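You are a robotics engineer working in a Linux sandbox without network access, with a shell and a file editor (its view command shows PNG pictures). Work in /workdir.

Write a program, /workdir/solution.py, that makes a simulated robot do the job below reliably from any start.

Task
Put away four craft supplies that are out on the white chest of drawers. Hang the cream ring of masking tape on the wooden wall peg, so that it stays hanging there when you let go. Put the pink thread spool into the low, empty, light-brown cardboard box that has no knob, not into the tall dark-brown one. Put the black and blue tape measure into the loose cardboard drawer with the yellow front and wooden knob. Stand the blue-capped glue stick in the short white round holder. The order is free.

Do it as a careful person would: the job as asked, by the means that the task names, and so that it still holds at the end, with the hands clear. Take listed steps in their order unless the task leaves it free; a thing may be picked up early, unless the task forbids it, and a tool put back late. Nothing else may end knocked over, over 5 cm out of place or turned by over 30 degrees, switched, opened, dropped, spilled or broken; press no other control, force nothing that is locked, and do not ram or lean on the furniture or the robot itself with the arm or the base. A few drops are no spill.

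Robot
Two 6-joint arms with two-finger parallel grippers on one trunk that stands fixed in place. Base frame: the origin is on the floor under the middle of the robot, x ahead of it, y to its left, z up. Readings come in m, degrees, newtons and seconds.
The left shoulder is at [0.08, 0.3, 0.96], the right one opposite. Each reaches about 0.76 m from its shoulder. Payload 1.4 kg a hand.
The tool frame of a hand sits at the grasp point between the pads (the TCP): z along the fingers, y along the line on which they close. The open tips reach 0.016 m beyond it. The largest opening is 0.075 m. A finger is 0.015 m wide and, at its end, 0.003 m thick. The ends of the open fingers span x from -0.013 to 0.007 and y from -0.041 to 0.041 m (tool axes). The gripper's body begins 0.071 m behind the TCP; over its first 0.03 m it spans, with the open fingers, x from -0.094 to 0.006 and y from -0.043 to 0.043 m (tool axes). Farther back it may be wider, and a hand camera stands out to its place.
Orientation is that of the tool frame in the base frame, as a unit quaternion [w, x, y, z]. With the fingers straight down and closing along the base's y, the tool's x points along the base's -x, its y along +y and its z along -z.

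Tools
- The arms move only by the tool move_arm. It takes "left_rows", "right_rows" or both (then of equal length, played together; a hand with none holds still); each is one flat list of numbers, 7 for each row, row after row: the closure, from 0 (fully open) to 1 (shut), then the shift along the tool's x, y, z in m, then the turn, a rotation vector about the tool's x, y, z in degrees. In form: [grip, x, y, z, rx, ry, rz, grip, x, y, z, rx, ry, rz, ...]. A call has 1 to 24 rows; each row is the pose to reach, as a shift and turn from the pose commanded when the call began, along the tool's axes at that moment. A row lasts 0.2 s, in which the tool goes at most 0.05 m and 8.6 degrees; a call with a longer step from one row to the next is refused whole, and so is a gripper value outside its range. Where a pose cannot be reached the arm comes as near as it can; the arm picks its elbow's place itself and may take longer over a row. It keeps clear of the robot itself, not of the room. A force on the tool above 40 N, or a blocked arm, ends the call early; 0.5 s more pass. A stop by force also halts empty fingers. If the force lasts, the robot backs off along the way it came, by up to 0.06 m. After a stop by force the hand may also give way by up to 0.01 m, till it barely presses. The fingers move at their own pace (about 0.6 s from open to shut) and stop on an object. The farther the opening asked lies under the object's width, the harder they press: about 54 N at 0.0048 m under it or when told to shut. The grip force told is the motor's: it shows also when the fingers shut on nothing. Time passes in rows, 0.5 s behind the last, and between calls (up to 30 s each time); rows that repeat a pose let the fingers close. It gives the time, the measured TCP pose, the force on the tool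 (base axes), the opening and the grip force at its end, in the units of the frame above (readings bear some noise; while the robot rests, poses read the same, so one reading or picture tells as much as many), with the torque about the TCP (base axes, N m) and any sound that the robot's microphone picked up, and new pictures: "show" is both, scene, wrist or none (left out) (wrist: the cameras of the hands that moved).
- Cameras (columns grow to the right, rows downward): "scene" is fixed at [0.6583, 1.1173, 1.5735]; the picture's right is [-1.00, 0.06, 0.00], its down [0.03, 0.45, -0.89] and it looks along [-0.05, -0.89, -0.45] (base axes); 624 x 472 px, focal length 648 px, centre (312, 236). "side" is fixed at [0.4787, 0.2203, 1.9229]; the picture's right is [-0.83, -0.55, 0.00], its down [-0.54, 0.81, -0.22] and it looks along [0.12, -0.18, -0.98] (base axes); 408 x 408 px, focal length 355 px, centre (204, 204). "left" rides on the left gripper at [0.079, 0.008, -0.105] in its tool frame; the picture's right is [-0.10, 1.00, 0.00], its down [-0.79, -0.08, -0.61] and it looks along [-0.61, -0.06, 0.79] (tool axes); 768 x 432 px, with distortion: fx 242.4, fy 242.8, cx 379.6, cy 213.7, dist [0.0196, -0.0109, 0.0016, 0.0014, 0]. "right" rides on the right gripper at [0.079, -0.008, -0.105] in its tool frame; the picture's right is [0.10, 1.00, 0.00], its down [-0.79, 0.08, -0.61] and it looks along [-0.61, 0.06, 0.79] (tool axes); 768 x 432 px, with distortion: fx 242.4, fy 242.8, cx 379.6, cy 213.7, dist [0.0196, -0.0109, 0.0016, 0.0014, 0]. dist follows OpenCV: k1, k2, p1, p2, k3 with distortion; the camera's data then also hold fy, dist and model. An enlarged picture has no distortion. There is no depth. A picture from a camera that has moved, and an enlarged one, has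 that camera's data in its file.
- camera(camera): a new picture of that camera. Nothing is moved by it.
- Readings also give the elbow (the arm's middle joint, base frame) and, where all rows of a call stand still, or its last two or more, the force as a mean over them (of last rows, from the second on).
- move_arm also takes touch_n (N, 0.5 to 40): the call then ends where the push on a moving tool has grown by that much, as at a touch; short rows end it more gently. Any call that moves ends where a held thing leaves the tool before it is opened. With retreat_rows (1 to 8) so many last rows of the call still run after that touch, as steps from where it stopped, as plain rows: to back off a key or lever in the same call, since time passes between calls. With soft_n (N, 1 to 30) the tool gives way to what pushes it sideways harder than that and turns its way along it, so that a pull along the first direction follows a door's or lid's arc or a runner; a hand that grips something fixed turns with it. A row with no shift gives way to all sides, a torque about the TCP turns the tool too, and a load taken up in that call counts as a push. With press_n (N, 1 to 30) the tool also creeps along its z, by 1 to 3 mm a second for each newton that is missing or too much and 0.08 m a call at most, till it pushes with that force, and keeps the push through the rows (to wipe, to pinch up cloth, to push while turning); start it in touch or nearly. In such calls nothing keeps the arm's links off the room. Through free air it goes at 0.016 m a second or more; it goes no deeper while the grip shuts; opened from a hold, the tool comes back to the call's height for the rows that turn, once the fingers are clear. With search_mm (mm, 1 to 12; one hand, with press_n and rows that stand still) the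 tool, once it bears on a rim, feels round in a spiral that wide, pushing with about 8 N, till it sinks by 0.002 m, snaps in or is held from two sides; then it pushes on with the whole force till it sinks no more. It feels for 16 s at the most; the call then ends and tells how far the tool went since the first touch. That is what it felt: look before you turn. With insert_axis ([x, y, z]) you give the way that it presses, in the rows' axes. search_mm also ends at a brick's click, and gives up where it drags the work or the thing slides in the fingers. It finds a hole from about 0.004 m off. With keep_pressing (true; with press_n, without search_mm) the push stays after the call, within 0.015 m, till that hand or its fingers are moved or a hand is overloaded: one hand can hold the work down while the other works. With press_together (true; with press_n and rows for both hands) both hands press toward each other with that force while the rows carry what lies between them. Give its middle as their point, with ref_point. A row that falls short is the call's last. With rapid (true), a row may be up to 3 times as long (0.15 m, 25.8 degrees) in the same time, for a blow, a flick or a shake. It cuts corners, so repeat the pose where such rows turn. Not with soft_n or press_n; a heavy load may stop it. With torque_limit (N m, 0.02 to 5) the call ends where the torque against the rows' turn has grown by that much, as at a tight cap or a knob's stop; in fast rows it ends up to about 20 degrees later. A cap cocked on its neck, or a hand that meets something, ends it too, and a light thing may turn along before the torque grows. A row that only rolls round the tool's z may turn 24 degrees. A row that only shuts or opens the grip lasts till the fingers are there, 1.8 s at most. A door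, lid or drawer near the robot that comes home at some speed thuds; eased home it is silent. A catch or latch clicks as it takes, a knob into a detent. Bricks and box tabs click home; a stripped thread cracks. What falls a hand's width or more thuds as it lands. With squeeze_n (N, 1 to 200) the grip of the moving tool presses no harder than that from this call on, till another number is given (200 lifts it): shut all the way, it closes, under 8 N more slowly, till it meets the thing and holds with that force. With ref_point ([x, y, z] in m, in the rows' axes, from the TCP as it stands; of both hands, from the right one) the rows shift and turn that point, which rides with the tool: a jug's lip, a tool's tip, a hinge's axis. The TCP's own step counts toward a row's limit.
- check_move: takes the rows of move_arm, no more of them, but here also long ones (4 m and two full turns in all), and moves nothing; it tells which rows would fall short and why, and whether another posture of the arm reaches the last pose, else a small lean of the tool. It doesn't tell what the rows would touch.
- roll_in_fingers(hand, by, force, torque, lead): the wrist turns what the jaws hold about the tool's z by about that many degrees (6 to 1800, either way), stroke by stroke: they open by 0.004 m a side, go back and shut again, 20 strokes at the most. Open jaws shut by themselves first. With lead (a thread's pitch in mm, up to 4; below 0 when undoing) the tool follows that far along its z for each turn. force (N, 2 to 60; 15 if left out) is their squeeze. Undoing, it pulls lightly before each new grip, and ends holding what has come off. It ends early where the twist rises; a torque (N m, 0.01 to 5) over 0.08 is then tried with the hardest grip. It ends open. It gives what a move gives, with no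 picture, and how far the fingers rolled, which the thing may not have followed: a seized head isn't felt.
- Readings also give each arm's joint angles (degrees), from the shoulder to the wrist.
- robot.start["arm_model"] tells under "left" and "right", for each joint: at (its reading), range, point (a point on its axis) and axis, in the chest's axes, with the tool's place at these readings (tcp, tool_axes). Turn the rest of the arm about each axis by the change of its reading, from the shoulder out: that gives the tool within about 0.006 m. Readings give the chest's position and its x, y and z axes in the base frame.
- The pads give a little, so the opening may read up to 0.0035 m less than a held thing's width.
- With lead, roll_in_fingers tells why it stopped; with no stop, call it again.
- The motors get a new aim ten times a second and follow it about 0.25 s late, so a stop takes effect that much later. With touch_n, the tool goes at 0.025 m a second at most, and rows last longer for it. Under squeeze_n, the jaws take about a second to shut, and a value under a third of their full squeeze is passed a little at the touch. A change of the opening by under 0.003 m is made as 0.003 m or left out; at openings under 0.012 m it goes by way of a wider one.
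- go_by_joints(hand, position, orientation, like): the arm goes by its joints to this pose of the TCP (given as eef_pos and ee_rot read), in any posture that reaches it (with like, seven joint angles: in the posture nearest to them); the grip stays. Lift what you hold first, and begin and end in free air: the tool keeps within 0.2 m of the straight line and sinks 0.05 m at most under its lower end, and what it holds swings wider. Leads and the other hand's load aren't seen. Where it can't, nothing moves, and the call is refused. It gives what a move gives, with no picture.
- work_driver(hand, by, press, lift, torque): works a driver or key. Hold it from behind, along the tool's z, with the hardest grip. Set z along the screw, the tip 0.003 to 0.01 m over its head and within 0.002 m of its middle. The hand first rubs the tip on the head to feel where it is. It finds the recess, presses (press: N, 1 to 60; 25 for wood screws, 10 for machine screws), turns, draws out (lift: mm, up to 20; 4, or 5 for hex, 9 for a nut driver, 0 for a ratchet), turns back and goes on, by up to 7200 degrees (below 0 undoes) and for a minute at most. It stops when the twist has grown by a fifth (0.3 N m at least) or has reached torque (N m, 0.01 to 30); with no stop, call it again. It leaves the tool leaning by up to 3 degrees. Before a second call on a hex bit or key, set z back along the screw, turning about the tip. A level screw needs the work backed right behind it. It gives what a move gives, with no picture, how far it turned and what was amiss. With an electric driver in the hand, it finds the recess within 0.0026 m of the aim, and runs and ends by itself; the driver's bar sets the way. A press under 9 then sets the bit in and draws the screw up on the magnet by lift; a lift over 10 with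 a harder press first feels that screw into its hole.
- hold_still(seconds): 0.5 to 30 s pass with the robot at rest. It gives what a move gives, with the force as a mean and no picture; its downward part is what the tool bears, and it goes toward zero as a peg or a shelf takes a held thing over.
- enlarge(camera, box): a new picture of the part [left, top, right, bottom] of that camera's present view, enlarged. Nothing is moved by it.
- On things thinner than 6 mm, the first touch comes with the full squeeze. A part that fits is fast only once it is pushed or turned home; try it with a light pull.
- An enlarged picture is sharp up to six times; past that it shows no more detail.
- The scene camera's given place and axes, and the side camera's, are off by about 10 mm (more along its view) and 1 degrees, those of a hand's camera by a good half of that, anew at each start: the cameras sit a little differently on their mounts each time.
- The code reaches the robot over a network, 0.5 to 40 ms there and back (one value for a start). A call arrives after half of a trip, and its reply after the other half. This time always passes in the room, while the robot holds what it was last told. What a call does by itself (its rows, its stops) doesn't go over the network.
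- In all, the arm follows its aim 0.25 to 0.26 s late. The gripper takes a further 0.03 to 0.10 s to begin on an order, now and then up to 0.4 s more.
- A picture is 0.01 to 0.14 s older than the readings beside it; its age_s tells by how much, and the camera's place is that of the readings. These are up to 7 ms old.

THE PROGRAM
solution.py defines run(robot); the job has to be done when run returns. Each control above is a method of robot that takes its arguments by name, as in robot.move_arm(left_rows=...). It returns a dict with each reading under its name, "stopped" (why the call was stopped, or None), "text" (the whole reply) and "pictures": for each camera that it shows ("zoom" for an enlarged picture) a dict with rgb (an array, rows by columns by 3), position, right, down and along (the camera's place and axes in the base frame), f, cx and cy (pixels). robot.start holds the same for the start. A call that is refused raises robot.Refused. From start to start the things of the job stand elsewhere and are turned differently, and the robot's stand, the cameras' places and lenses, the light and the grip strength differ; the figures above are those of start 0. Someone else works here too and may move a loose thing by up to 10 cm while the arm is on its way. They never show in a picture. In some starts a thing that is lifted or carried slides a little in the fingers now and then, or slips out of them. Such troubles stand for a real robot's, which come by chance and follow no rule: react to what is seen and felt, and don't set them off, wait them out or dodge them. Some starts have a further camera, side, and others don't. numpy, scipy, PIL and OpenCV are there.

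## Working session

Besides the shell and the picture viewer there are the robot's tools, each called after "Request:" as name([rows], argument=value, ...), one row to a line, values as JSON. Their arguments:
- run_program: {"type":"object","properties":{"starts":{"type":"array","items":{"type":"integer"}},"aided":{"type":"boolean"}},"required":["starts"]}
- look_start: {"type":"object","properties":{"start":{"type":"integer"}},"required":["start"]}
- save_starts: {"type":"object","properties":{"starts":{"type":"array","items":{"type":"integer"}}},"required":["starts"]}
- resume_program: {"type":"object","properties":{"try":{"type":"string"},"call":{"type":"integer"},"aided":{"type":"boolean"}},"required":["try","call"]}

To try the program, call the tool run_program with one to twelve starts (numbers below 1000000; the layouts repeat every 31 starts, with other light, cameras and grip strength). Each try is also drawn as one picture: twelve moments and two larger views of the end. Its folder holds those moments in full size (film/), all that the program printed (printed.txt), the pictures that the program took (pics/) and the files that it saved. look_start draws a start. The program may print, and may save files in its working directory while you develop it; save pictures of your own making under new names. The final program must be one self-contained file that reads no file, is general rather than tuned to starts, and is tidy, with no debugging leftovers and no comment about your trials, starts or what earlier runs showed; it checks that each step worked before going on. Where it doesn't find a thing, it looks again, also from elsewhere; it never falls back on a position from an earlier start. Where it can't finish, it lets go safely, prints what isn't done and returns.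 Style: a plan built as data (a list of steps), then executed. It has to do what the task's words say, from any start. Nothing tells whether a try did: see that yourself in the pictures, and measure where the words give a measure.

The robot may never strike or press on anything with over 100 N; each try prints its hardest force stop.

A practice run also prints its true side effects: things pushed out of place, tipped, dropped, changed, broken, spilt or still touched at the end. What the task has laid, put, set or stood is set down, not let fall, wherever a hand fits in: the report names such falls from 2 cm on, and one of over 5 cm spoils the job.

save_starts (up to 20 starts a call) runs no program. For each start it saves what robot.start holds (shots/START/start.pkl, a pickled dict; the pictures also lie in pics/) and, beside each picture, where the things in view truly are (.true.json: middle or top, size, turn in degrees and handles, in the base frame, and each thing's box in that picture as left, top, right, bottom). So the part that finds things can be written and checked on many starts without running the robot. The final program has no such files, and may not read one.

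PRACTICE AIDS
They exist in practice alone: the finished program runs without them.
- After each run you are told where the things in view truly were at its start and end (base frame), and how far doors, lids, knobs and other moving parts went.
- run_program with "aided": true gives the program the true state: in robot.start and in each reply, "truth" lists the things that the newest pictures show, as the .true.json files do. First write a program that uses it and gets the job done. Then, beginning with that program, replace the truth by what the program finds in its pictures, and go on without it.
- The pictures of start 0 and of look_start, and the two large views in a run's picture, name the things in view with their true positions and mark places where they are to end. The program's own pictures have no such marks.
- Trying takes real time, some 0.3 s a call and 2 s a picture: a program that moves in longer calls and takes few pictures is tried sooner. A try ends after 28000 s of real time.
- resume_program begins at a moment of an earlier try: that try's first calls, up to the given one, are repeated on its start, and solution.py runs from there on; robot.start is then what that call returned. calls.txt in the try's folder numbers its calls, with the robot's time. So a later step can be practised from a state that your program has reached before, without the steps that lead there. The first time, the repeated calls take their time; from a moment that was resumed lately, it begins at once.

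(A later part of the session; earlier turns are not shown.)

```bash
cd /workdir; cat > dev/mont.py <<'E'
import pickle,sys,cv2,numpy as np
cam=sys.argv[1]; out=sys.argv[2]; ss=[int(x) for x in sys.argv[3:]]
ims=[]
for s in ss:
    d=pickle.load(open(f'shots/{s}/start.pkl','rb'))
    if cam in d['pictures']:
        im=d['pictures'][cam]['rgb'][:,:,::-1].copy()
    else: im=np.zeros((408,408,3),np.uint8)
    cv2.putText(im,str(s),(5,25),0,0.8,(0,255,255),2); ims.append(im)
n=3
while len(ims)%n: ims.append(np.zeros_like(ims[0]))
cv2.imwrite(out,np.vstack([np.hstack(ims[i:i+n]) for i in range(0,len(ims),n)]))
E
python3 dev/mont.py scene view/m1.png 0 1 2 3 4 5 6 7 8; python3 dev/mont.py scene view/m2.png 9 10 11 12 13 14 15 16 17;  python3 dev/mont.py side view/m3.png 0 1 2 3 4 5 6 7 8
```

```text
(no output)
```

View /workdir/view/m1.png

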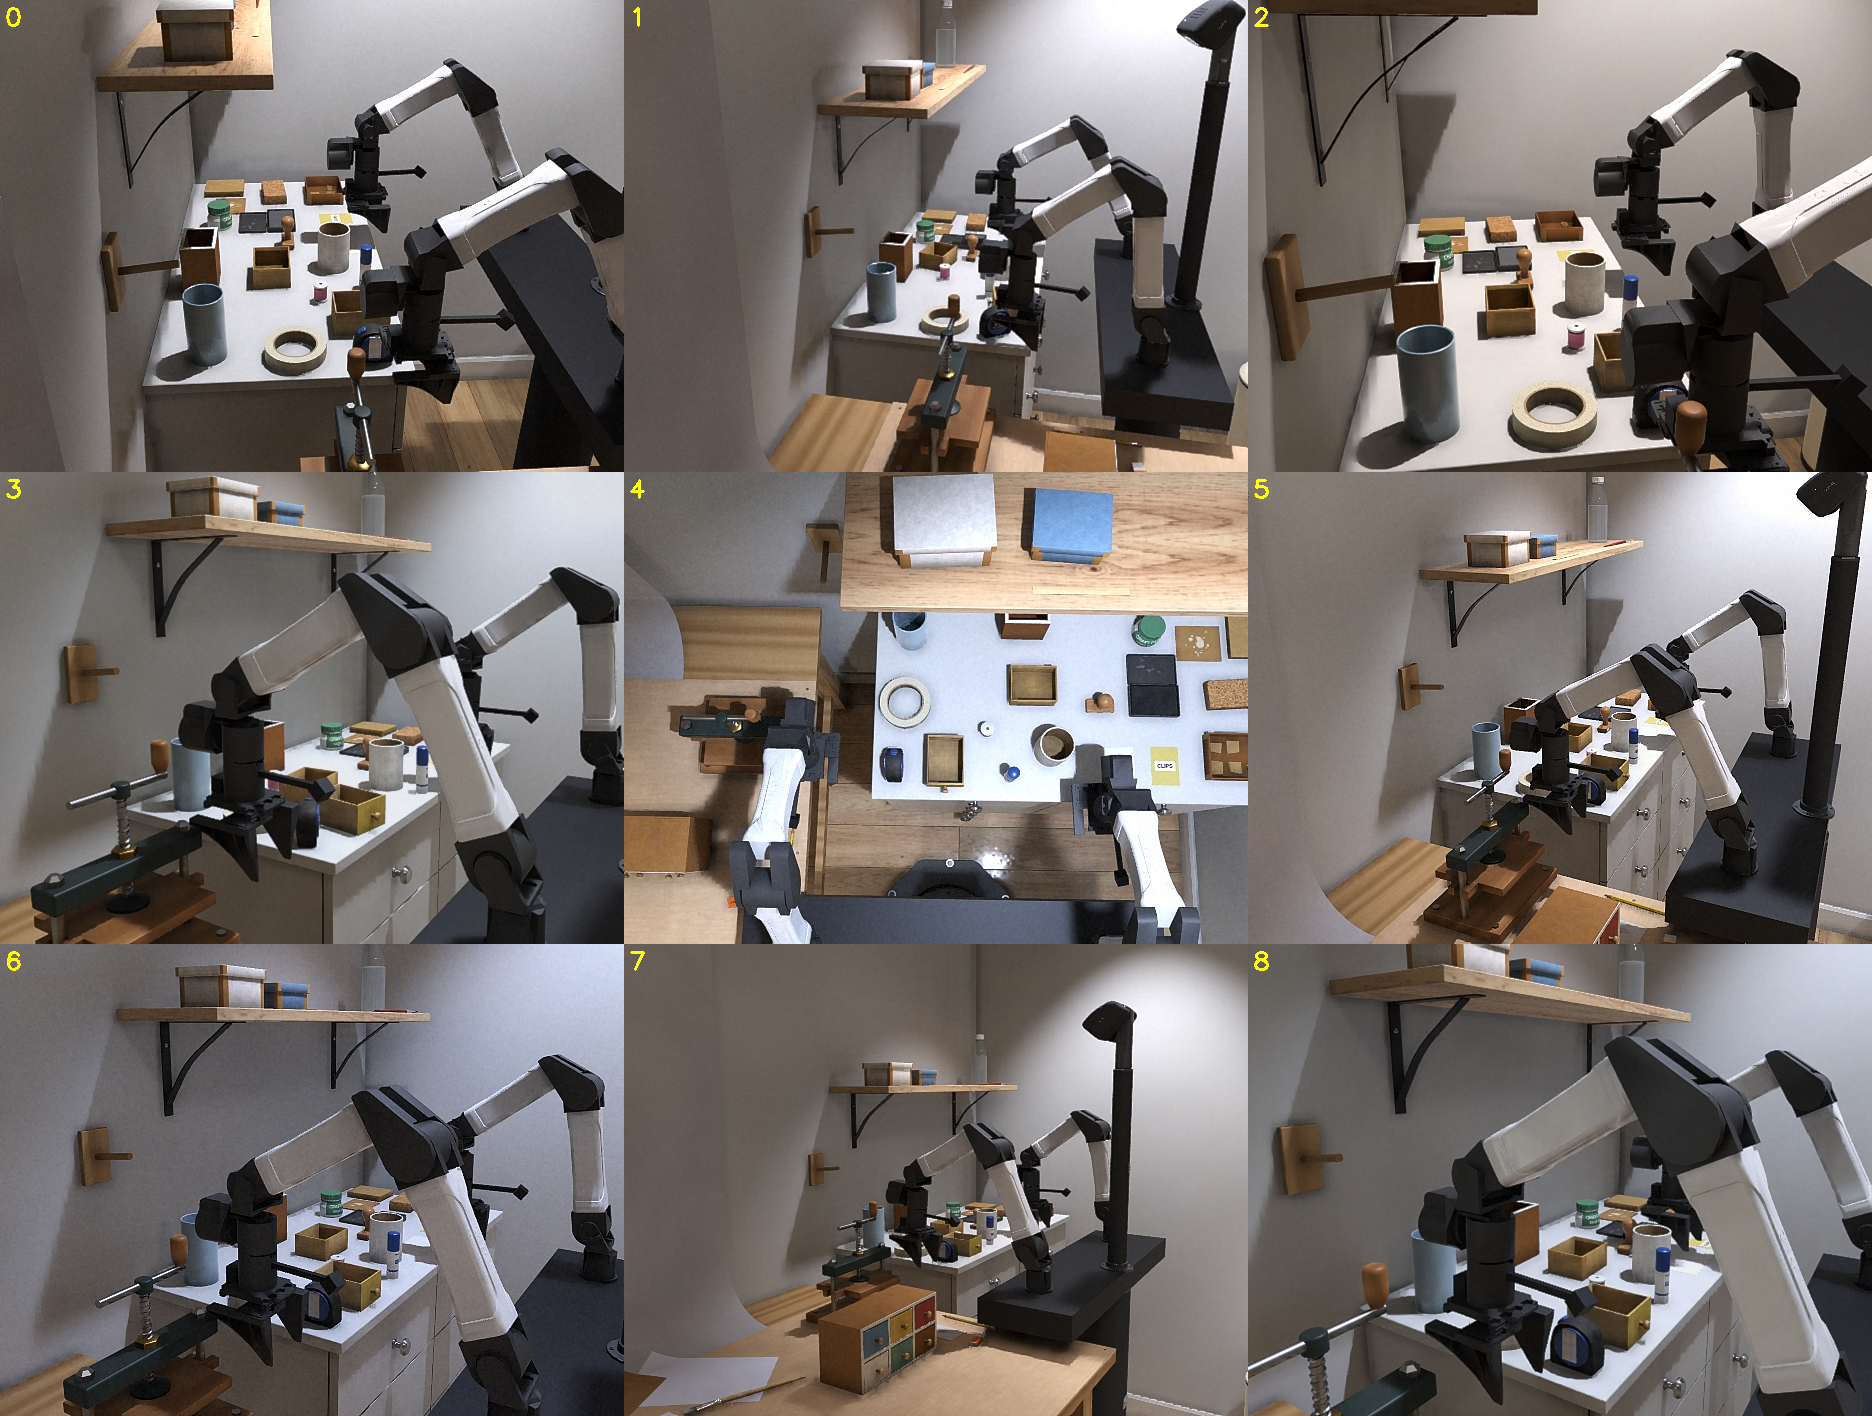

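View /workdir/view/m2.png

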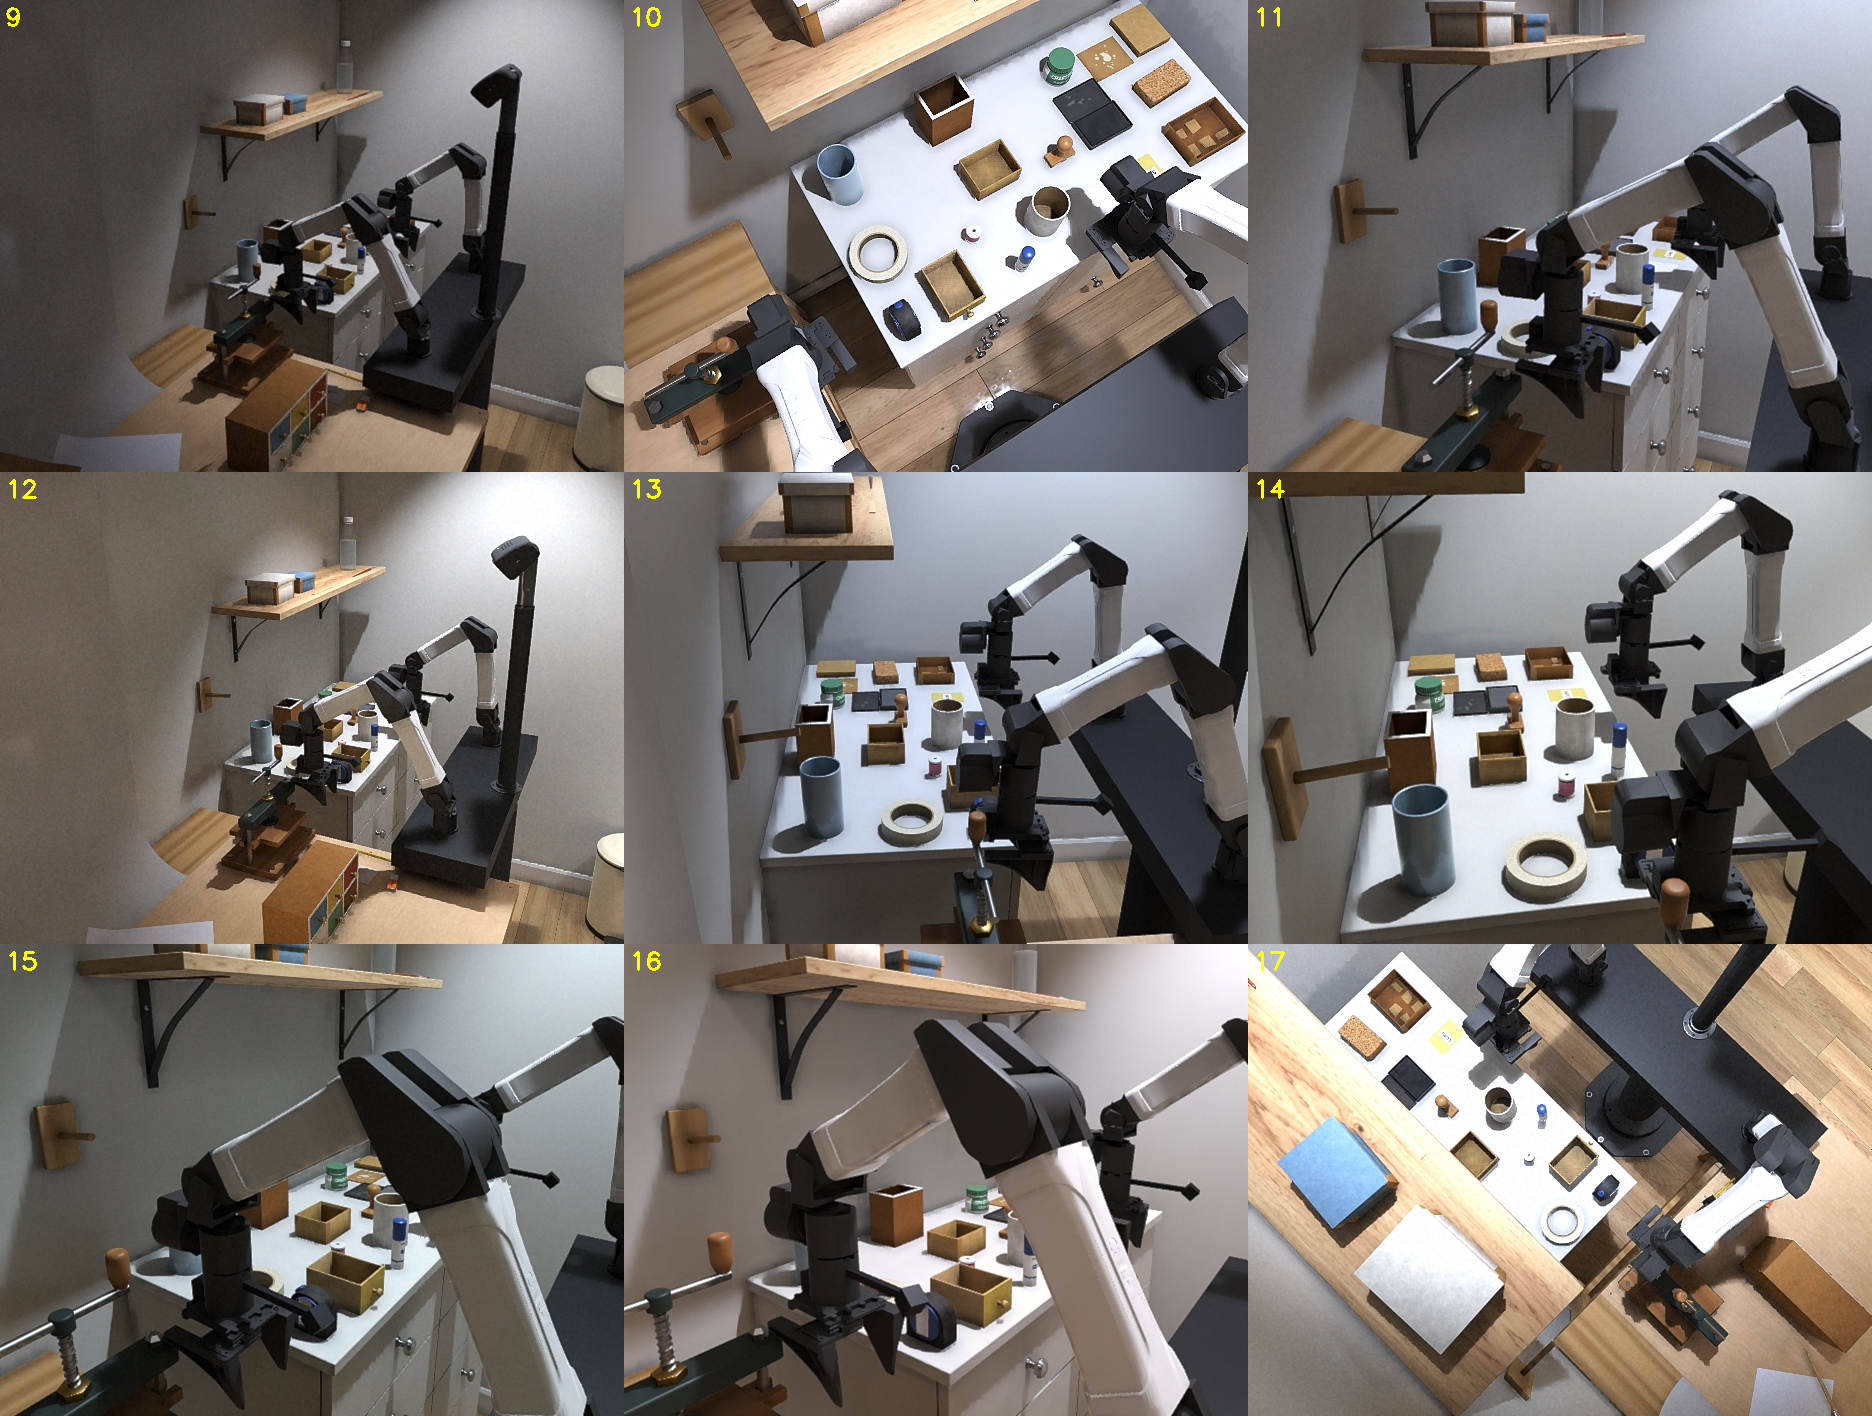

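View /workdir/view/m3.png

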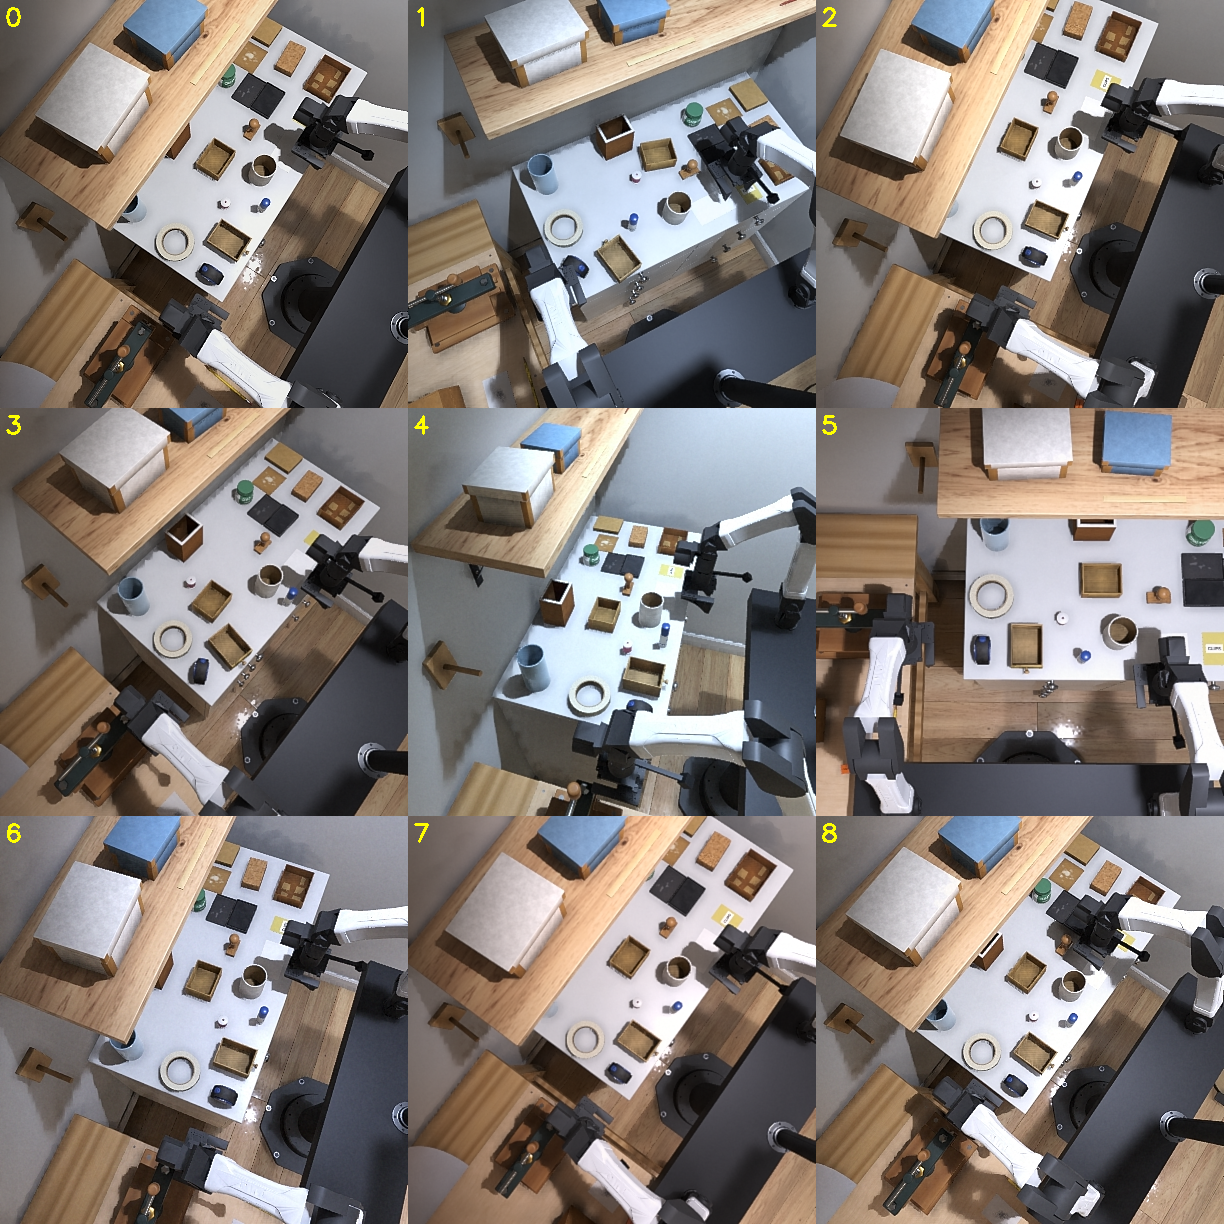

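Request:
save_starts(starts=[20,21,22,23,24,25,26,27,28,29,30,31,32,34,63,65,1001,20002,300003,777777])

```text
shots/20: start.pkl, pics/000_scene.true.json, pics/000_right.true.json, pics/000_left.true.json, pics/000_side.true.json
shots/21: start.pkl, pics/000_scene.true.json, pics/000_right.true.json, pics/000_left.true.json, pics/000_side.true.json
shots/22: start.pkl, pics/000_scene.true.json, pics/000_right.true.json, pics/000_left.true.json, pics/000_side.true.json
shots/23: start.pkl, pics/000_scene.true.json, pics/000_right.true.json, pics/000_left.true.json, pics/000_side.true.json
shots/24: start.pkl, pics/000_scene.true.json, pics/000_right.true.json, pics/000_left.true.json, pics/000_side.true.json
shots/25: start.pkl, pics/000_scene.true.json, pics/000_right.true.json, pics/000_left.true.json, pics/000_side.true.json
shots/26: start.pkl, pics/000_scene.true.json, pics/000_right.true.json, pics/000_left.true.json, pics/000_side.true.json
shots/27: start.pkl, pics/000_scene.true.json, pics/000_right.true.json, pics/000_left.true.json, pics/000_side.true.json
shots/28: start.pkl, pics/000_scene.true.json, pics/000_right.true.json, pics/000_left.true.json, pics/000_side.true.json
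shots/29: start.pkl, pics/000_scene.true.json, pics/000_right.true.json, pics/000_left.true.json, pics/000_side.true.json
shots/30: start.pkl, pics/000_scene.true.json, pics/000_right.true.json, pics/000_left.true.json, pics/000_side.true.json
shots/31: start.pkl, pics/000_scene.true.json, pics/000_right.true.json, pics/000_left.true.json, pics/000_side.true.json
shots/32: start.pkl, pics/000_scene.true.json, pics/000_right.true.json, pics/000_left.true.json, pics/000_side.true.json
shots/34: start.pkl, pics/000_scene.true.json, pics/000_right.true.json, pics/000_left.true.json, pics/000_side.true.json
shots/63: start.pkl, pics/000_scene.true.json, pics/000_right.true.json, pics/000_left.true.json, pics/000_side.true.json
shots/65: start.pkl, pics/000_scene.true.json, pics/000_right.true.json, pics/000_left.true.json, pics/000_side.true.json
shots/1001: start.pkl, pics/000_scene.true.json, pics/000_right.true.json, pics/000_left.true.json, pics/000_side.true.json
shots/20002: start.pkl, pics/000_scene.true.json, pics/000_right.true.json, pics/000_left.true.json, pics/000_side.true.json
shots/300003: start.pkl, pics/000_scene.true.json, pics/000_right.true.json, pics/000_left.true.json, pics/000_side.true.json
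shots/777777: start.pkl, pics/000_scene.true.json, pics/000_right.true.json, pics/000_left.true.json, pics/000_side.true.json
```

```bash
cd /workdir; cat > dev/summ.py <<'E'
import pickle,json,sys,glob,os
import numpy as np
groups={}
for s in sorted(int(x) for x in os.listdir('shots')):
    d=pickle.load(open(f'shots/{s}/start.pkl','rb'))
    th={}
    for f in glob.glob(f'shots/{s}/pics/*.true.json'):
        for t in json.load(open(f))['things']:
            th[t['name']+('_top' if 'top' in t else '')]=t
    key=[]
    for n in ['masking tape','wall peg_top','thread spool','brown cardboard box','tape measure','unfitted cardboard drawer','glue stick','short cardboard holder']:
        t=th.get(n)
        key.append(f"{n[:8]}{t.get('centre',t.get('top'))[:2]}{t['yaw']:.0f}" if t else 'None')
    groups.setdefault(' '.join(key),[]).append((s,s%31,round(d['left_eef_pos'][0],1),round(d['right_eef_pos'][0],1)))
for k,v in groups.items(): print(k,'\n   ',v)
E
python3 dev/summ.py; python3 - <<'E'
import json,glob
th={}
for f in glob.glob('/workdir/shots/0/pics/*.true.json')+glob.glob('/workdir/shots/31/pics/*.true.json'):
    for t in json.load(open(f))['things']: th[t['name']]=t
print(list(th))
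E
```

```text
masking [0.63, 0.16]-90 wall peg[0.842, 0.305]-90 thread s[0.57, -0.02]-90 brown ca[0.67, -0.12]-90 tape mea[0.49, 0.179]0 unfitted[0.492, 0.07]-90 glue sti[0.47, -0.07]-90 short ca[0.53, -0.16]-90 
    [(0, 0, 0.4, 0.4), (31, 0, 0.4, 0.4)]
masking [0.53, 0.21]-90 wall peg[0.742, 0.355]-90 thread s[0.582, -0.058]112 brown ca[0.621, -0.155]-104 tape mea[0.407, 0.227]-145 unfitted[0.38, 0.108]101 glue sti[0.446, 0.026]78 short ca[0.43, -0.11]-90 
    [(1, 1, 0.3, 0.4), (32, 1, 0.3, 0.4), (63, 1, 0.3, 0.4)]
masking [0.58, 0.11]-90 wall peg[0.792, 0.255]-90 thread s[0.52, -0.07]-90 brown ca[0.62, -0.17]-90 tape mea[0.44, 0.129]0 unfitted[0.442, 0.02]-90 glue sti[0.42, -0.12]-90 short ca[0.48, -0.21]-90 
    [(2, 2, 0.4, 0.3), (4, 4, 0.4, 0.3), (5, 5, 0.4, 0.3), (6, 6, 0.4, 0.3), (7, 7, 0.4, 0.3), (9, 9, 0.4, 0.3), (10, 10, 0.4, 0.3), (11, 11, 0.4, 0.3), (12, 12, 0.4, 0.3), (13, 13, 0.4, 0.3), (14, 14, 0.4, 0.3), (15, 15, 0.4, 0.3), (16, 16, 0.4, 0.3), (17, 17, 0.4, 0.3), (18, 18, 0.4, 0.3), (19, 19, 0.4, 0.3), (20, 20, 0.4, 0.3), (23, 23, 0.4, 0.3), (24, 24, 0.4, 0.3), (25, 25, 0.4, 0.3), (26, 26, 0.4, 0.3), (27, 27, 0.4, 0.3), (28, 28, 0.4, 0.3), (29, 29, 0.4, 0.3), (30, 30, 0.4, 0.3), (1001, 9, 0.4, 0.3), (20002, 7, 0.4, 0.3), (300003, 16, 0.4, 0.3), (777777, 18, 0.4, 0.3)]
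masking [0.58, 0.11]-90 wall peg[0.792, 0.255]-90 thread s[0.663, -0.061]-121 brown ca[0.571, -0.054]94 tape mea[0.453, 0.127]-59 unfitted[0.431, 0.02]-99 glue sti[0.399, -0.212]-74 short ca[0.48, -0.21]-90 
    [(3, 3, 0.4, 0.3), (34, 3, 0.4, 0.3), (65, 3, 0.4, 0.3)]
masking [0.53, 0.16]-90 wall peg[0.742, 0.305]-90 thread s[0.47, -0.02]-90 brown ca[0.57, -0.12]-90 tape mea[0.39, 0.179]0 unfitted[0.392, 0.07]-90 glue sti[0.37, -0.07]-90 short ca[0.43, -0.16]-90 
    [(8, 8, 0.4, 0.4), (21, 21, 0.4, 0.4)]
masking [0.575, 0.083]14 wall peg[0.792, 0.255]-90 thread s[0.555, -0.09]-172 brown ca[0.64, -0.215]-100 tape mea[0.423, 0.104]2 unfitted[0.446, 0.011]-179 glue sti[0.5, -0.088]61 short ca[0.48, -0.21]-90 
    [(22, 22, 0.4, 0.3)]
['masking tape', 'wall peg', 'thread spool', 'brown cardboard box', 'tape measure', 'unfitted cardboard drawer', 'glue stick', 'short cardboard holder', 'index card', 'sticky label', 'label backing card', 'pencil', 'rubber stamp', 'cardboard offcut', 'pencilled card', 'press platen']
```

```bash
cd /workdir; cat > dev/kin.py <<'E'
import numpy as np
from scipy.spatial.transform import Rotation as Rot

def rot(v):
    return Rot.from_rotvec(v).as_matrix()
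def rotvec(R):
    return Rot.from_matrix(R).as_rotvec()
def quat2R(q):
    return Rot.from_quat([q[1],q[2],q[3],q[0]]).as_matrix()
def R2quat(R):
    q=Rot.from_matrix(R).as_quat(); return [q[3],q[0],q[1],q[2]]
def tool_R(az,tilt,roll=0.0):
    """az: heading (deg) ; tilt: fingers lean toward the heading; roll about tool z"""
    R0=np.diag([-1.,1,-1])
    return rot([0,0,np.radians(az)])@rot([0,-np.radians(tilt),0])@R0@rot([0,0,np.radians(roll)])
IDX=[0,1,3,4,5,6]
class Kin:
    def __init__(s,start,side):
        m=start['arm_model'][side]; o=np.array(start['chest position'])
        s.q0=np.radians(np.array(m['at'])[IDX]); s.lim=np.radians(np.array(m['range'])[IDX])
        s.pt=np.array(m['point'])[IDX]+o; s.ax=np.array(m['axis'])[IDX]; s.ax/=np.linalg.norm(s.ax,axis=1)[:,None]
        s.p0=np.array(m['tcp'])+o; U,_,V=np.linalg.svd(np.array(m['tool_axes']).T); s.R0=U@V
    def fk(s,q,frames=False):
        R=np.eye(3);t=np.zeros(3);F=[]
        for i in range(6):
            F.append((R@s.pt[i]+t,R@s.ax[i]))
            Ri=rot(s.ax[i]*(q[i]-s.q0[i])); t=t+R@(s.pt[i]-Ri@s.pt[i]); R=R@Ri
        if frames: return R@s.p0+t,R@s.R0,F
        return R@s.p0+t,R@s.R0
    def jac(s,q):
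        p,R,F=s.fk(q,True)
        return p,R,np.array([np.r_[np.cross(a,p-o),a] for o,a in F]).T
    def ik(s,p,R,q=None):
        q=s.q0.copy() if q is None else q.copy()
        for _ in range(100):
            pp,RR,J=s.jac(q); e=np.r_[p-pp,0.3*rotvec(R@RR.T)]; J[3:]*=.3
            if np.linalg.norm(e)<1e-5: return q,True
            d=np.linalg.solve(J.T@J+1e-4*np.eye(6),J.T@e); d*=min(1,.3/np.abs(d).max())
            q=np.clip(q+d,s.lim[:,0],s.lim[:,1])
        return q,False
E
cat > /tmp/t.py <<'E'
import sys,pickle; sys.path.insert(0,'/workdir/dev')
from kin import *
d=pickle.load(open('/workdir/shots/0/start.pkl','rb'))
np.set_printoptions(precision=3,suppress=True,linewidth=150)
K=Kin(d,'left')
for tilt in [0,15,30,45,60,75,90]:
    out=[]
    for z in [0.86,0.93,1.0,1.1,1.2,1.3]:
        rs=[r for r in np.arange(0.15,0.9,0.02) if K.ik(np.array([r,0.3,z]),tool_R(0,tilt))[1]]
        out.append((round(min(rs),2),round(max(rs),2)) if rs else None)
    print(tilt,[None if o is None else (float(o[0]),float(o[1])) for o in out])
E
python3 /tmp/t.py
```

```text
0 [(0.15, 0.53), (0.15, 0.49), (0.17, 0.41), None, None, None]
15 [(0.15, 0.59), (0.15, 0.55), (0.15, 0.51), None, None, None]
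30 [(0.15, 0.65), (0.15, 0.63), (0.15, 0.59), (0.19, 0.51), None, None]
45 [(0.19, 0.71), (0.15, 0.69), (0.15, 0.67), (0.15, 0.59), (0.23, 0.47), None]
60 [(0.33, 0.77), (0.23, 0.75), (0.17, 0.73), (0.15, 0.67), (0.15, 0.59), (0.31, 0.39)]
75 [(0.39, 0.81), (0.35, 0.81), (0.25, 0.79), (0.15, 0.75), (0.15, 0.67), (0.15, 0.55)]
90 [(0.59, 0.83), (0.47, 0.83), (0.35, 0.81), (0.25, 0.79), (0.15, 0.75), (0.15, 0.65)]
```

```bash
cd /workdir; cat > dev/explib.py <<'E'
import pickle, time
class Rec:
    def __init__(s,robot):
        s.r=robot; s.log=[('start',{},robot.start)]; s.last=dict(robot.start)
        s.K={h:Kin(robot.start,h) for h in ('left','right')}
        s.grip={'left':0.0,'right':0.0}
    def call(s,name,tag=None,**kw):
        out=getattr(s.r,name)(**kw); s.log.append((tag or name,kw,out))
        s.last.update({k:v for k,v in out.items() if k!='pictures'}); return out
    def pose(s,h): return np.array(s.last[h+'_eef_pos']),quat2R(s.last[h+'_ee_rot'])
    def q(s,h): return np.radians(np.array(s.last[h+'_joint angles'])[IDX])
    def rows(s,h,poses,grip=None,**kw):
        if grip is not None: s.grip[h]=grip
        p0,R0=s.pose(h); out=None
        for i in range(0,len(poses),24):
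            rows=[]
            for p,R in poses[i:i+24]:
                rows+=[s.grip[h],*(R0.T@(p-p0)),*np.degrees(rotvec(R0.T@R))]
            out=s.call('move_arm',**{h+'_rows':[float(x) for x in rows]},**kw); p0,R0=poses[min(i+23,len(poses)-1)]
            if out['stopped']: print('STOP',out['stopped']); break
        return out
    def line(s,h,p,R,step=0.04,hold=1,**kw):
        p=np.array(p,float); p0,R0=s.pose(h); w=rotvec(R0.T@R)
        n=int(max(1,np.ceil(np.linalg.norm(p-p0)/step),np.ceil(np.degrees(np.linalg.norm(w))/8)))
        poses=[(p0+(p-p0)*t,R0@rot(w*t)) for t in np.arange(1,n+1)/n]+[(p,R)]*hold
        out=s.rows(h,poses,**kw); pm,Rm=s.pose(h)
        print(h,'to',np.round(p,3),'err mm',np.round((pm-p)*1e3,1),'deg',np.round(np.degrees(rotvec(Rm@R.T)),2),'F',s.last[h+'_wrist_force'],'q',np.round(np.degrees(s.q(h)),1))
        return out
    def save(s): pickle.dump(s.log,open('log.pkl','wb'))
E
cat > dev/e1.py <<'E'
def run(robot):
    import os
    print(os.getcwd(), os.path.exists('/workdir/dev'), [m for m in dir(robot) if not m.startswith('_')])
    r=Rec(robot)
    try:
        o=r.line('left',[0.33,0.3,1.02],tool_R(0,10)); print(o['text'])
        r.line('right',[0.33,-0.3,1.02],tool_R(0,10))
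        r.line('left',[0.30,0.2,1.10],tool_R(-15,30),show='wrist')
        r.line('right',[0.30,-0.2,1.10],tool_R(15,30),show='wrist')
        o=r.call('enlarge',camera='left',box=[192,0,576,216]); print(o['text'],{k:v for k,v in o['pictures']['zoom'].items() if k!='rgb'},o['pictures']['zoom']['rgb'].shape)
        o=r.call('enlarge',camera='left',box=[0,0,768,432]); print({k:v for k,v in o['pictures']['zoom'].items() if k!='rgb'},o['pictures']['zoom']['rgb'].shape)
        o=r.call('enlarge',camera='left',box=[300,50,420,170]); print({k:v for k,v in o['pictures']['zoom'].items() if k!='rgb'},o['pictures']['zoom']['rgb'].shape)
        r.line('left',[0.45,0.12,1.08],tool_R(-25,25),show='wrist')
        r.line('right',[0.45,-0.2,1.08],tool_R(15,25),show='wrist')
        r.line('left',[0.45,0.25,1.15],tool_R(-5,60),show='wrist')
        r.line('left',[0.45,0.25,1.15],tool_R(-5,60,-90),show='wrist')
        r.line('left',[0.45,0.25,1.15],tool_R(-5,60,90),show='wrist')
        r.line('left',[0.5,0.25,1.15],tool_R(-5,90,90),show='both')
        r.call('enlarge',camera='scene',box=[200,20,600,320])
    finally: r.save()
E
cat dev/kin.py dev/explib.py dev/e1.py > solution.py
```

```text
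(no output)
```

Request:
run_program(starts=[0], aided=true)

```text
start 0: the program ran to its end; ended at 17 s after 14 calls; force stops 0; side effects: none; picture: runs/003_start0/film.png
truly, at the start (base frame, m): masking tape middle [0.63, 0.16, 0.852], turned -90.0 degrees; wall peg top [0.842, 0.305, 1.121], turned -90.0 degrees; thread spool middle [0.57, -0.02, 0.86], turned -90.0 degrees; brown cardboard box middle [0.67, -0.12, 0.865], turned -90.0 degrees; tape measure middle [0.49, 0.179, 0.873], turned 0.0 degrees; unfitted cardboard drawer middle [0.492, 0.07, 0.867], turned -90.0 degrees; glue stick middle [0.47, -0.07, 0.888], turned -90.0 degrees; short cardboard holder top [0.53, -0.16, 0.843], turned -90.0 degrees; index card middle [0.5, -0.28, 0.84], turned -88.0 degrees; sticky label middle [0.5, -0.41, 0.841], turned -90.0 degrees; label backing card middle [0.5, -0.41, 0.84], turned -90.0 degrees; short cardboard holder middle [0.53, -0.16, 0.887], turned -90.0 degrees; pencil middle [0.27, 0.418, 0.764], turned -4.0 degrees; rubber stamp middle [0.63, -0.27, 0.879], turned -90.0 degrees; cardboard offcut middle [0.499, -0.518, 0.846], turned -88.0 degrees; pencilled card middle [0.3, 0.505, 0.761], turned -4.0 degrees
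truly, at the end (base frame, m): masking tape middle [0.63, 0.16, 0.852], turned -90.0 degrees; wall peg top [0.842, 0.305, 1.121], turned -90.0 degrees; thread spool middle [0.57, -0.02, 0.86], turned -90.0 degrees; brown cardboard box middle [0.67, -0.12, 0.865], turned -90.0 degrees; tape measure middle [0.49, 0.179, 0.873], turned 0.0 degrees; unfitted cardboard drawer middle [0.492, 0.07, 0.867], turned -90.0 degrees; glue stick middle [0.47, -0.07, 0.888], turned -90.0 degrees; short cardboard holder top [0.53, -0.16, 0.843], turned -90.0 degrees; short cardboard holder middle [0.53, -0.16, 0.887], turned -90.0 degrees; index card middle [0.5, -0.28, 0.84], turned -88.0 degrees; rubber stamp middle [0.63, -0.27, 0.879], turned -90.0 degrees; press screw handle middle [0.56, 0.489, 0.998], turned to 0.0 degrees (shut 0.0, open 2520.0); sticky label middle [0.5, -0.41, 0.841], turned -90.0 degrees; label backing card middle [0.5, -0.41, 0.84], turned -90.0 degrees; ink pad middle [0.68, -0.39, 0.848], turned -90.0 degrees; stirring stick middle [0.686, -0.12, 1.371], turned -90.0 degrees
truly, parts that move: press screw handle turns from 0 (shut) to 2520 (open) degrees: 0 at the start, 0 to 0 on the way, 0 at the end; top left craft chest drawer slides from 0 (shut) to 373 (open) mm: 0 at the start, 0 to 0 on the way, 0 at the end
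[-0.1, 1.2, 0.0, 94.1, 75.5, 89.8, -0.2]
left_elbow: [0.085, 0.2999, 1.224]
right_eef_pos: [0.3974, -0.3006, 0.8844]
right_ee_rot: [0.001, 0.0, 1.0, 0.004]
right_wrist_force: [-0.4, -0.5, 0.6]
right_wrist_torque: [0.0, -0.01, -0.02]
right_grip_width: 0.075
right_grasp_force: 0.0
right_joint angles: [-0.3, 26.8, 0.0, 93.3, 59.8, 89.6, -0.3]
right_elbow: [0.1991, -0.3009, 1.196]
left joints allow a turn about the tool's z of: [120.0, -120.0]
chest position: [-0.0002, 0.0001, 0.96]
chest axes: [[1.0, 0.0, 0.0], [0.0, 1.0, 0.0], [0.0, 0.0, 1.0]]
right to [ 0.33 -0.3   1.02] err mm [ 0.9  0.2 -3.7] deg [-0.03  0.48  0.34] F [1.2, -1.3, 0.4] q [ 0.   1.1 94.3 75.1 89.9 -0.2]
left to [0.3 0.2 1.1] err mm [-1.1 -0.7 -0.8] deg [ 0.73 -0.05 -0.16] F [-0.1, 2.0, -4.4] q [ 25.  -14.6  91.5  73.6  95.5   8.2]
right to [ 0.3 -0.2  1.1] err mm [-2.2 -0.2 -0.2] deg [-0.27  0.52 -0.06] F [0.5, 0.5, -1.1] q [ 24.4 -14.3  90.9  74.4  94.7   8.3]
2.01 times; it has an f, cx and cy of its own {'position': array([0.1833, 0.2381, 1.1509]), 'right': array([0.342 , 0.9378, 0.0599]), 'down': array([ 0.3391, -0.1826,  0.9228]), 'along': array([ 0.8764, -0.2953, -0.3805]), 'f': 486.5, 'cx': 376.8, 'cy': 429.5, 'age_s': 0.108} (435, 768, 3)
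{'position': array([0.1833, 0.2381, 1.1509]), 'right': array([0.342 , 0.9378, 0.0599]), 'down': array([ 0.3391, -0.1826,  0.9228]), 'along': array([ 0.8764, -0.2953, -0.3805]), 'f': 215.5, 'cx': 382.9, 'cy': 218.7, 'age_s': 0.094} (435, 768, 3)
{'position': array([0.1833, 0.2381, 1.1509]), 'right': array([0.342 , 0.9378, 0.0599]), 'down': array([ 0.3391, -0.1826,  0.9228]), 'along': array([ 0.8764, -0.2953, -0.3805]), 'f': 883.8, 'cx': 455.3, 'cy': 594.1, 'age_s': 0.091} (435, 768, 3)
left to [0.45 0.12 1.08] err mm [0.6 1.9 5. ] deg [-0.24 -1.06  1.  ] F [-5.1, 2.5, -4.8] q [24.7 28.4 44.8 80.6 90.6  0.5]
right to [ 0.45 -0.2   1.08] err mm [ 0.6 -0.5  7.8] deg [ 0.08 -1.21 -0.31] F [-4.0, -2.0, -3.9] q [14.4 20.4 56.  77.3 90.1 -0.4]
left to [0.45 0.25 1.15] err mm [ 2.3 -1.9 -1.9] deg [ 0.26  0.6  -0.68] F [3.2, -1.3, 2.8] q [ 8.4 -9.8 93.1 37.4 92.5  1.2]
left to [0.45 0.25 1.15] err mm [0.5 1.  0.2] deg [-0.06  0.05 -0.09] F [2.5, 0.5, 1.9] q [ -1.7 -17.3 107.6  29.8  84.1  86.6]
left to [0.45 0.25 1.15] err mm [1.4 3.9 1. ] deg [128.7  -11.82 -75.07] F [1.8, 0.2, 1.3] q [ -1.5 -20.3 113.8  26.8  84.  117.3]
left to [0.5  0.25 1.15] err mm [-48.8   3.4   1.2] deg [145.07  -2.52 -38.97] F [4.0, 1.0, 4.1] q [ -1.4 -20.4 114.   26.6  83.9 117.5]
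```

```bash
cd /workdir; ls runs/003_start0 runs/003_start0/pics | head -60; head -3 runs/003_start0/printed.txt; cat runs/003_start0/calls.txt | cut -c1-200; cat > dev/mm.py <<'E'
import sys,cv2,numpy as np
out=sys.argv[1]; n=int(sys.argv[2]); ims=[cv2.imread(f) for f in sys.argv[3:]]
H=max(i.shape[0] for i in ims);W=max(i.shape[1] for i in ims)
o=[]
for f,i in zip(sys.argv[3:],ims):
    c=np.zeros((H,W,3),np.uint8); c[:i.shape[0],:i.shape[1]]=i; cv2.putText(c,f.split('/')[-1][:-4],(5,H-8),0,0.6,(0,255,255),1); o.append(c)
while len(o)%n:o.append(np.zeros_like(o[0]))
cv2.imwrite(out,np.vstack([np.hstack(o[i:i+n]) for i in range(0,len(o),n)]))
E
python3 dev/mm.py view/a.png 2 $(ls runs/003_start0/pics/*.png | grep -v 000_ | head -8)
```

```text
runs/003_start0:
calls.txt
film
film.png
log.pkl
pics
printed.txt
solution.py

runs/003_start0/pics:
000_left.json
000_left.png
000_right.json
000_right.png
000_scene.json
000_scene.png
000_side.json
000_side.png
003_left.json
003_left.png
004_right.json
004_right.png
006_zoom.json
006_zoom.png
007_zoom.json
007_zoom.png
008_zoom.json
008_zoom.png
009_left.json
009_left.png
010_right.json
010_right.png
011_left.json
011_left.png
013_left.json
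013_left.png
014_left.json
014_left.png
015_left.json
015_left.png
015_scene.json
015_scene.png
016_zoom.json
016_zoom.png
/workdir/runs/003_start0 True ['Refused', 'start']
left to [0.33 0.3  1.02] err mm [-0.3  0.2 -3.2] deg [-0.22  0.82 -0.13] F [1.2, 0.4, -2.3] q [-0.1  1.2 94.1 75.5 89.8 -0.2]
t: 1.6
1 1.6 s move_arm
2 3.1 s move_arm
3 4.6 s move_arm
4 6.1 s move_arm
5 6.2 s enlarge
6 6.2 s enlarge
7 6.2 s enlarge
8 8.0 s move_arm
9 9.5 s move_arm
10 11.2 s move_arm
11 14.4 s move_arm
12 15.9 s move_arm
13 16.6 s move_arm
14 16.7 s enlarge
```

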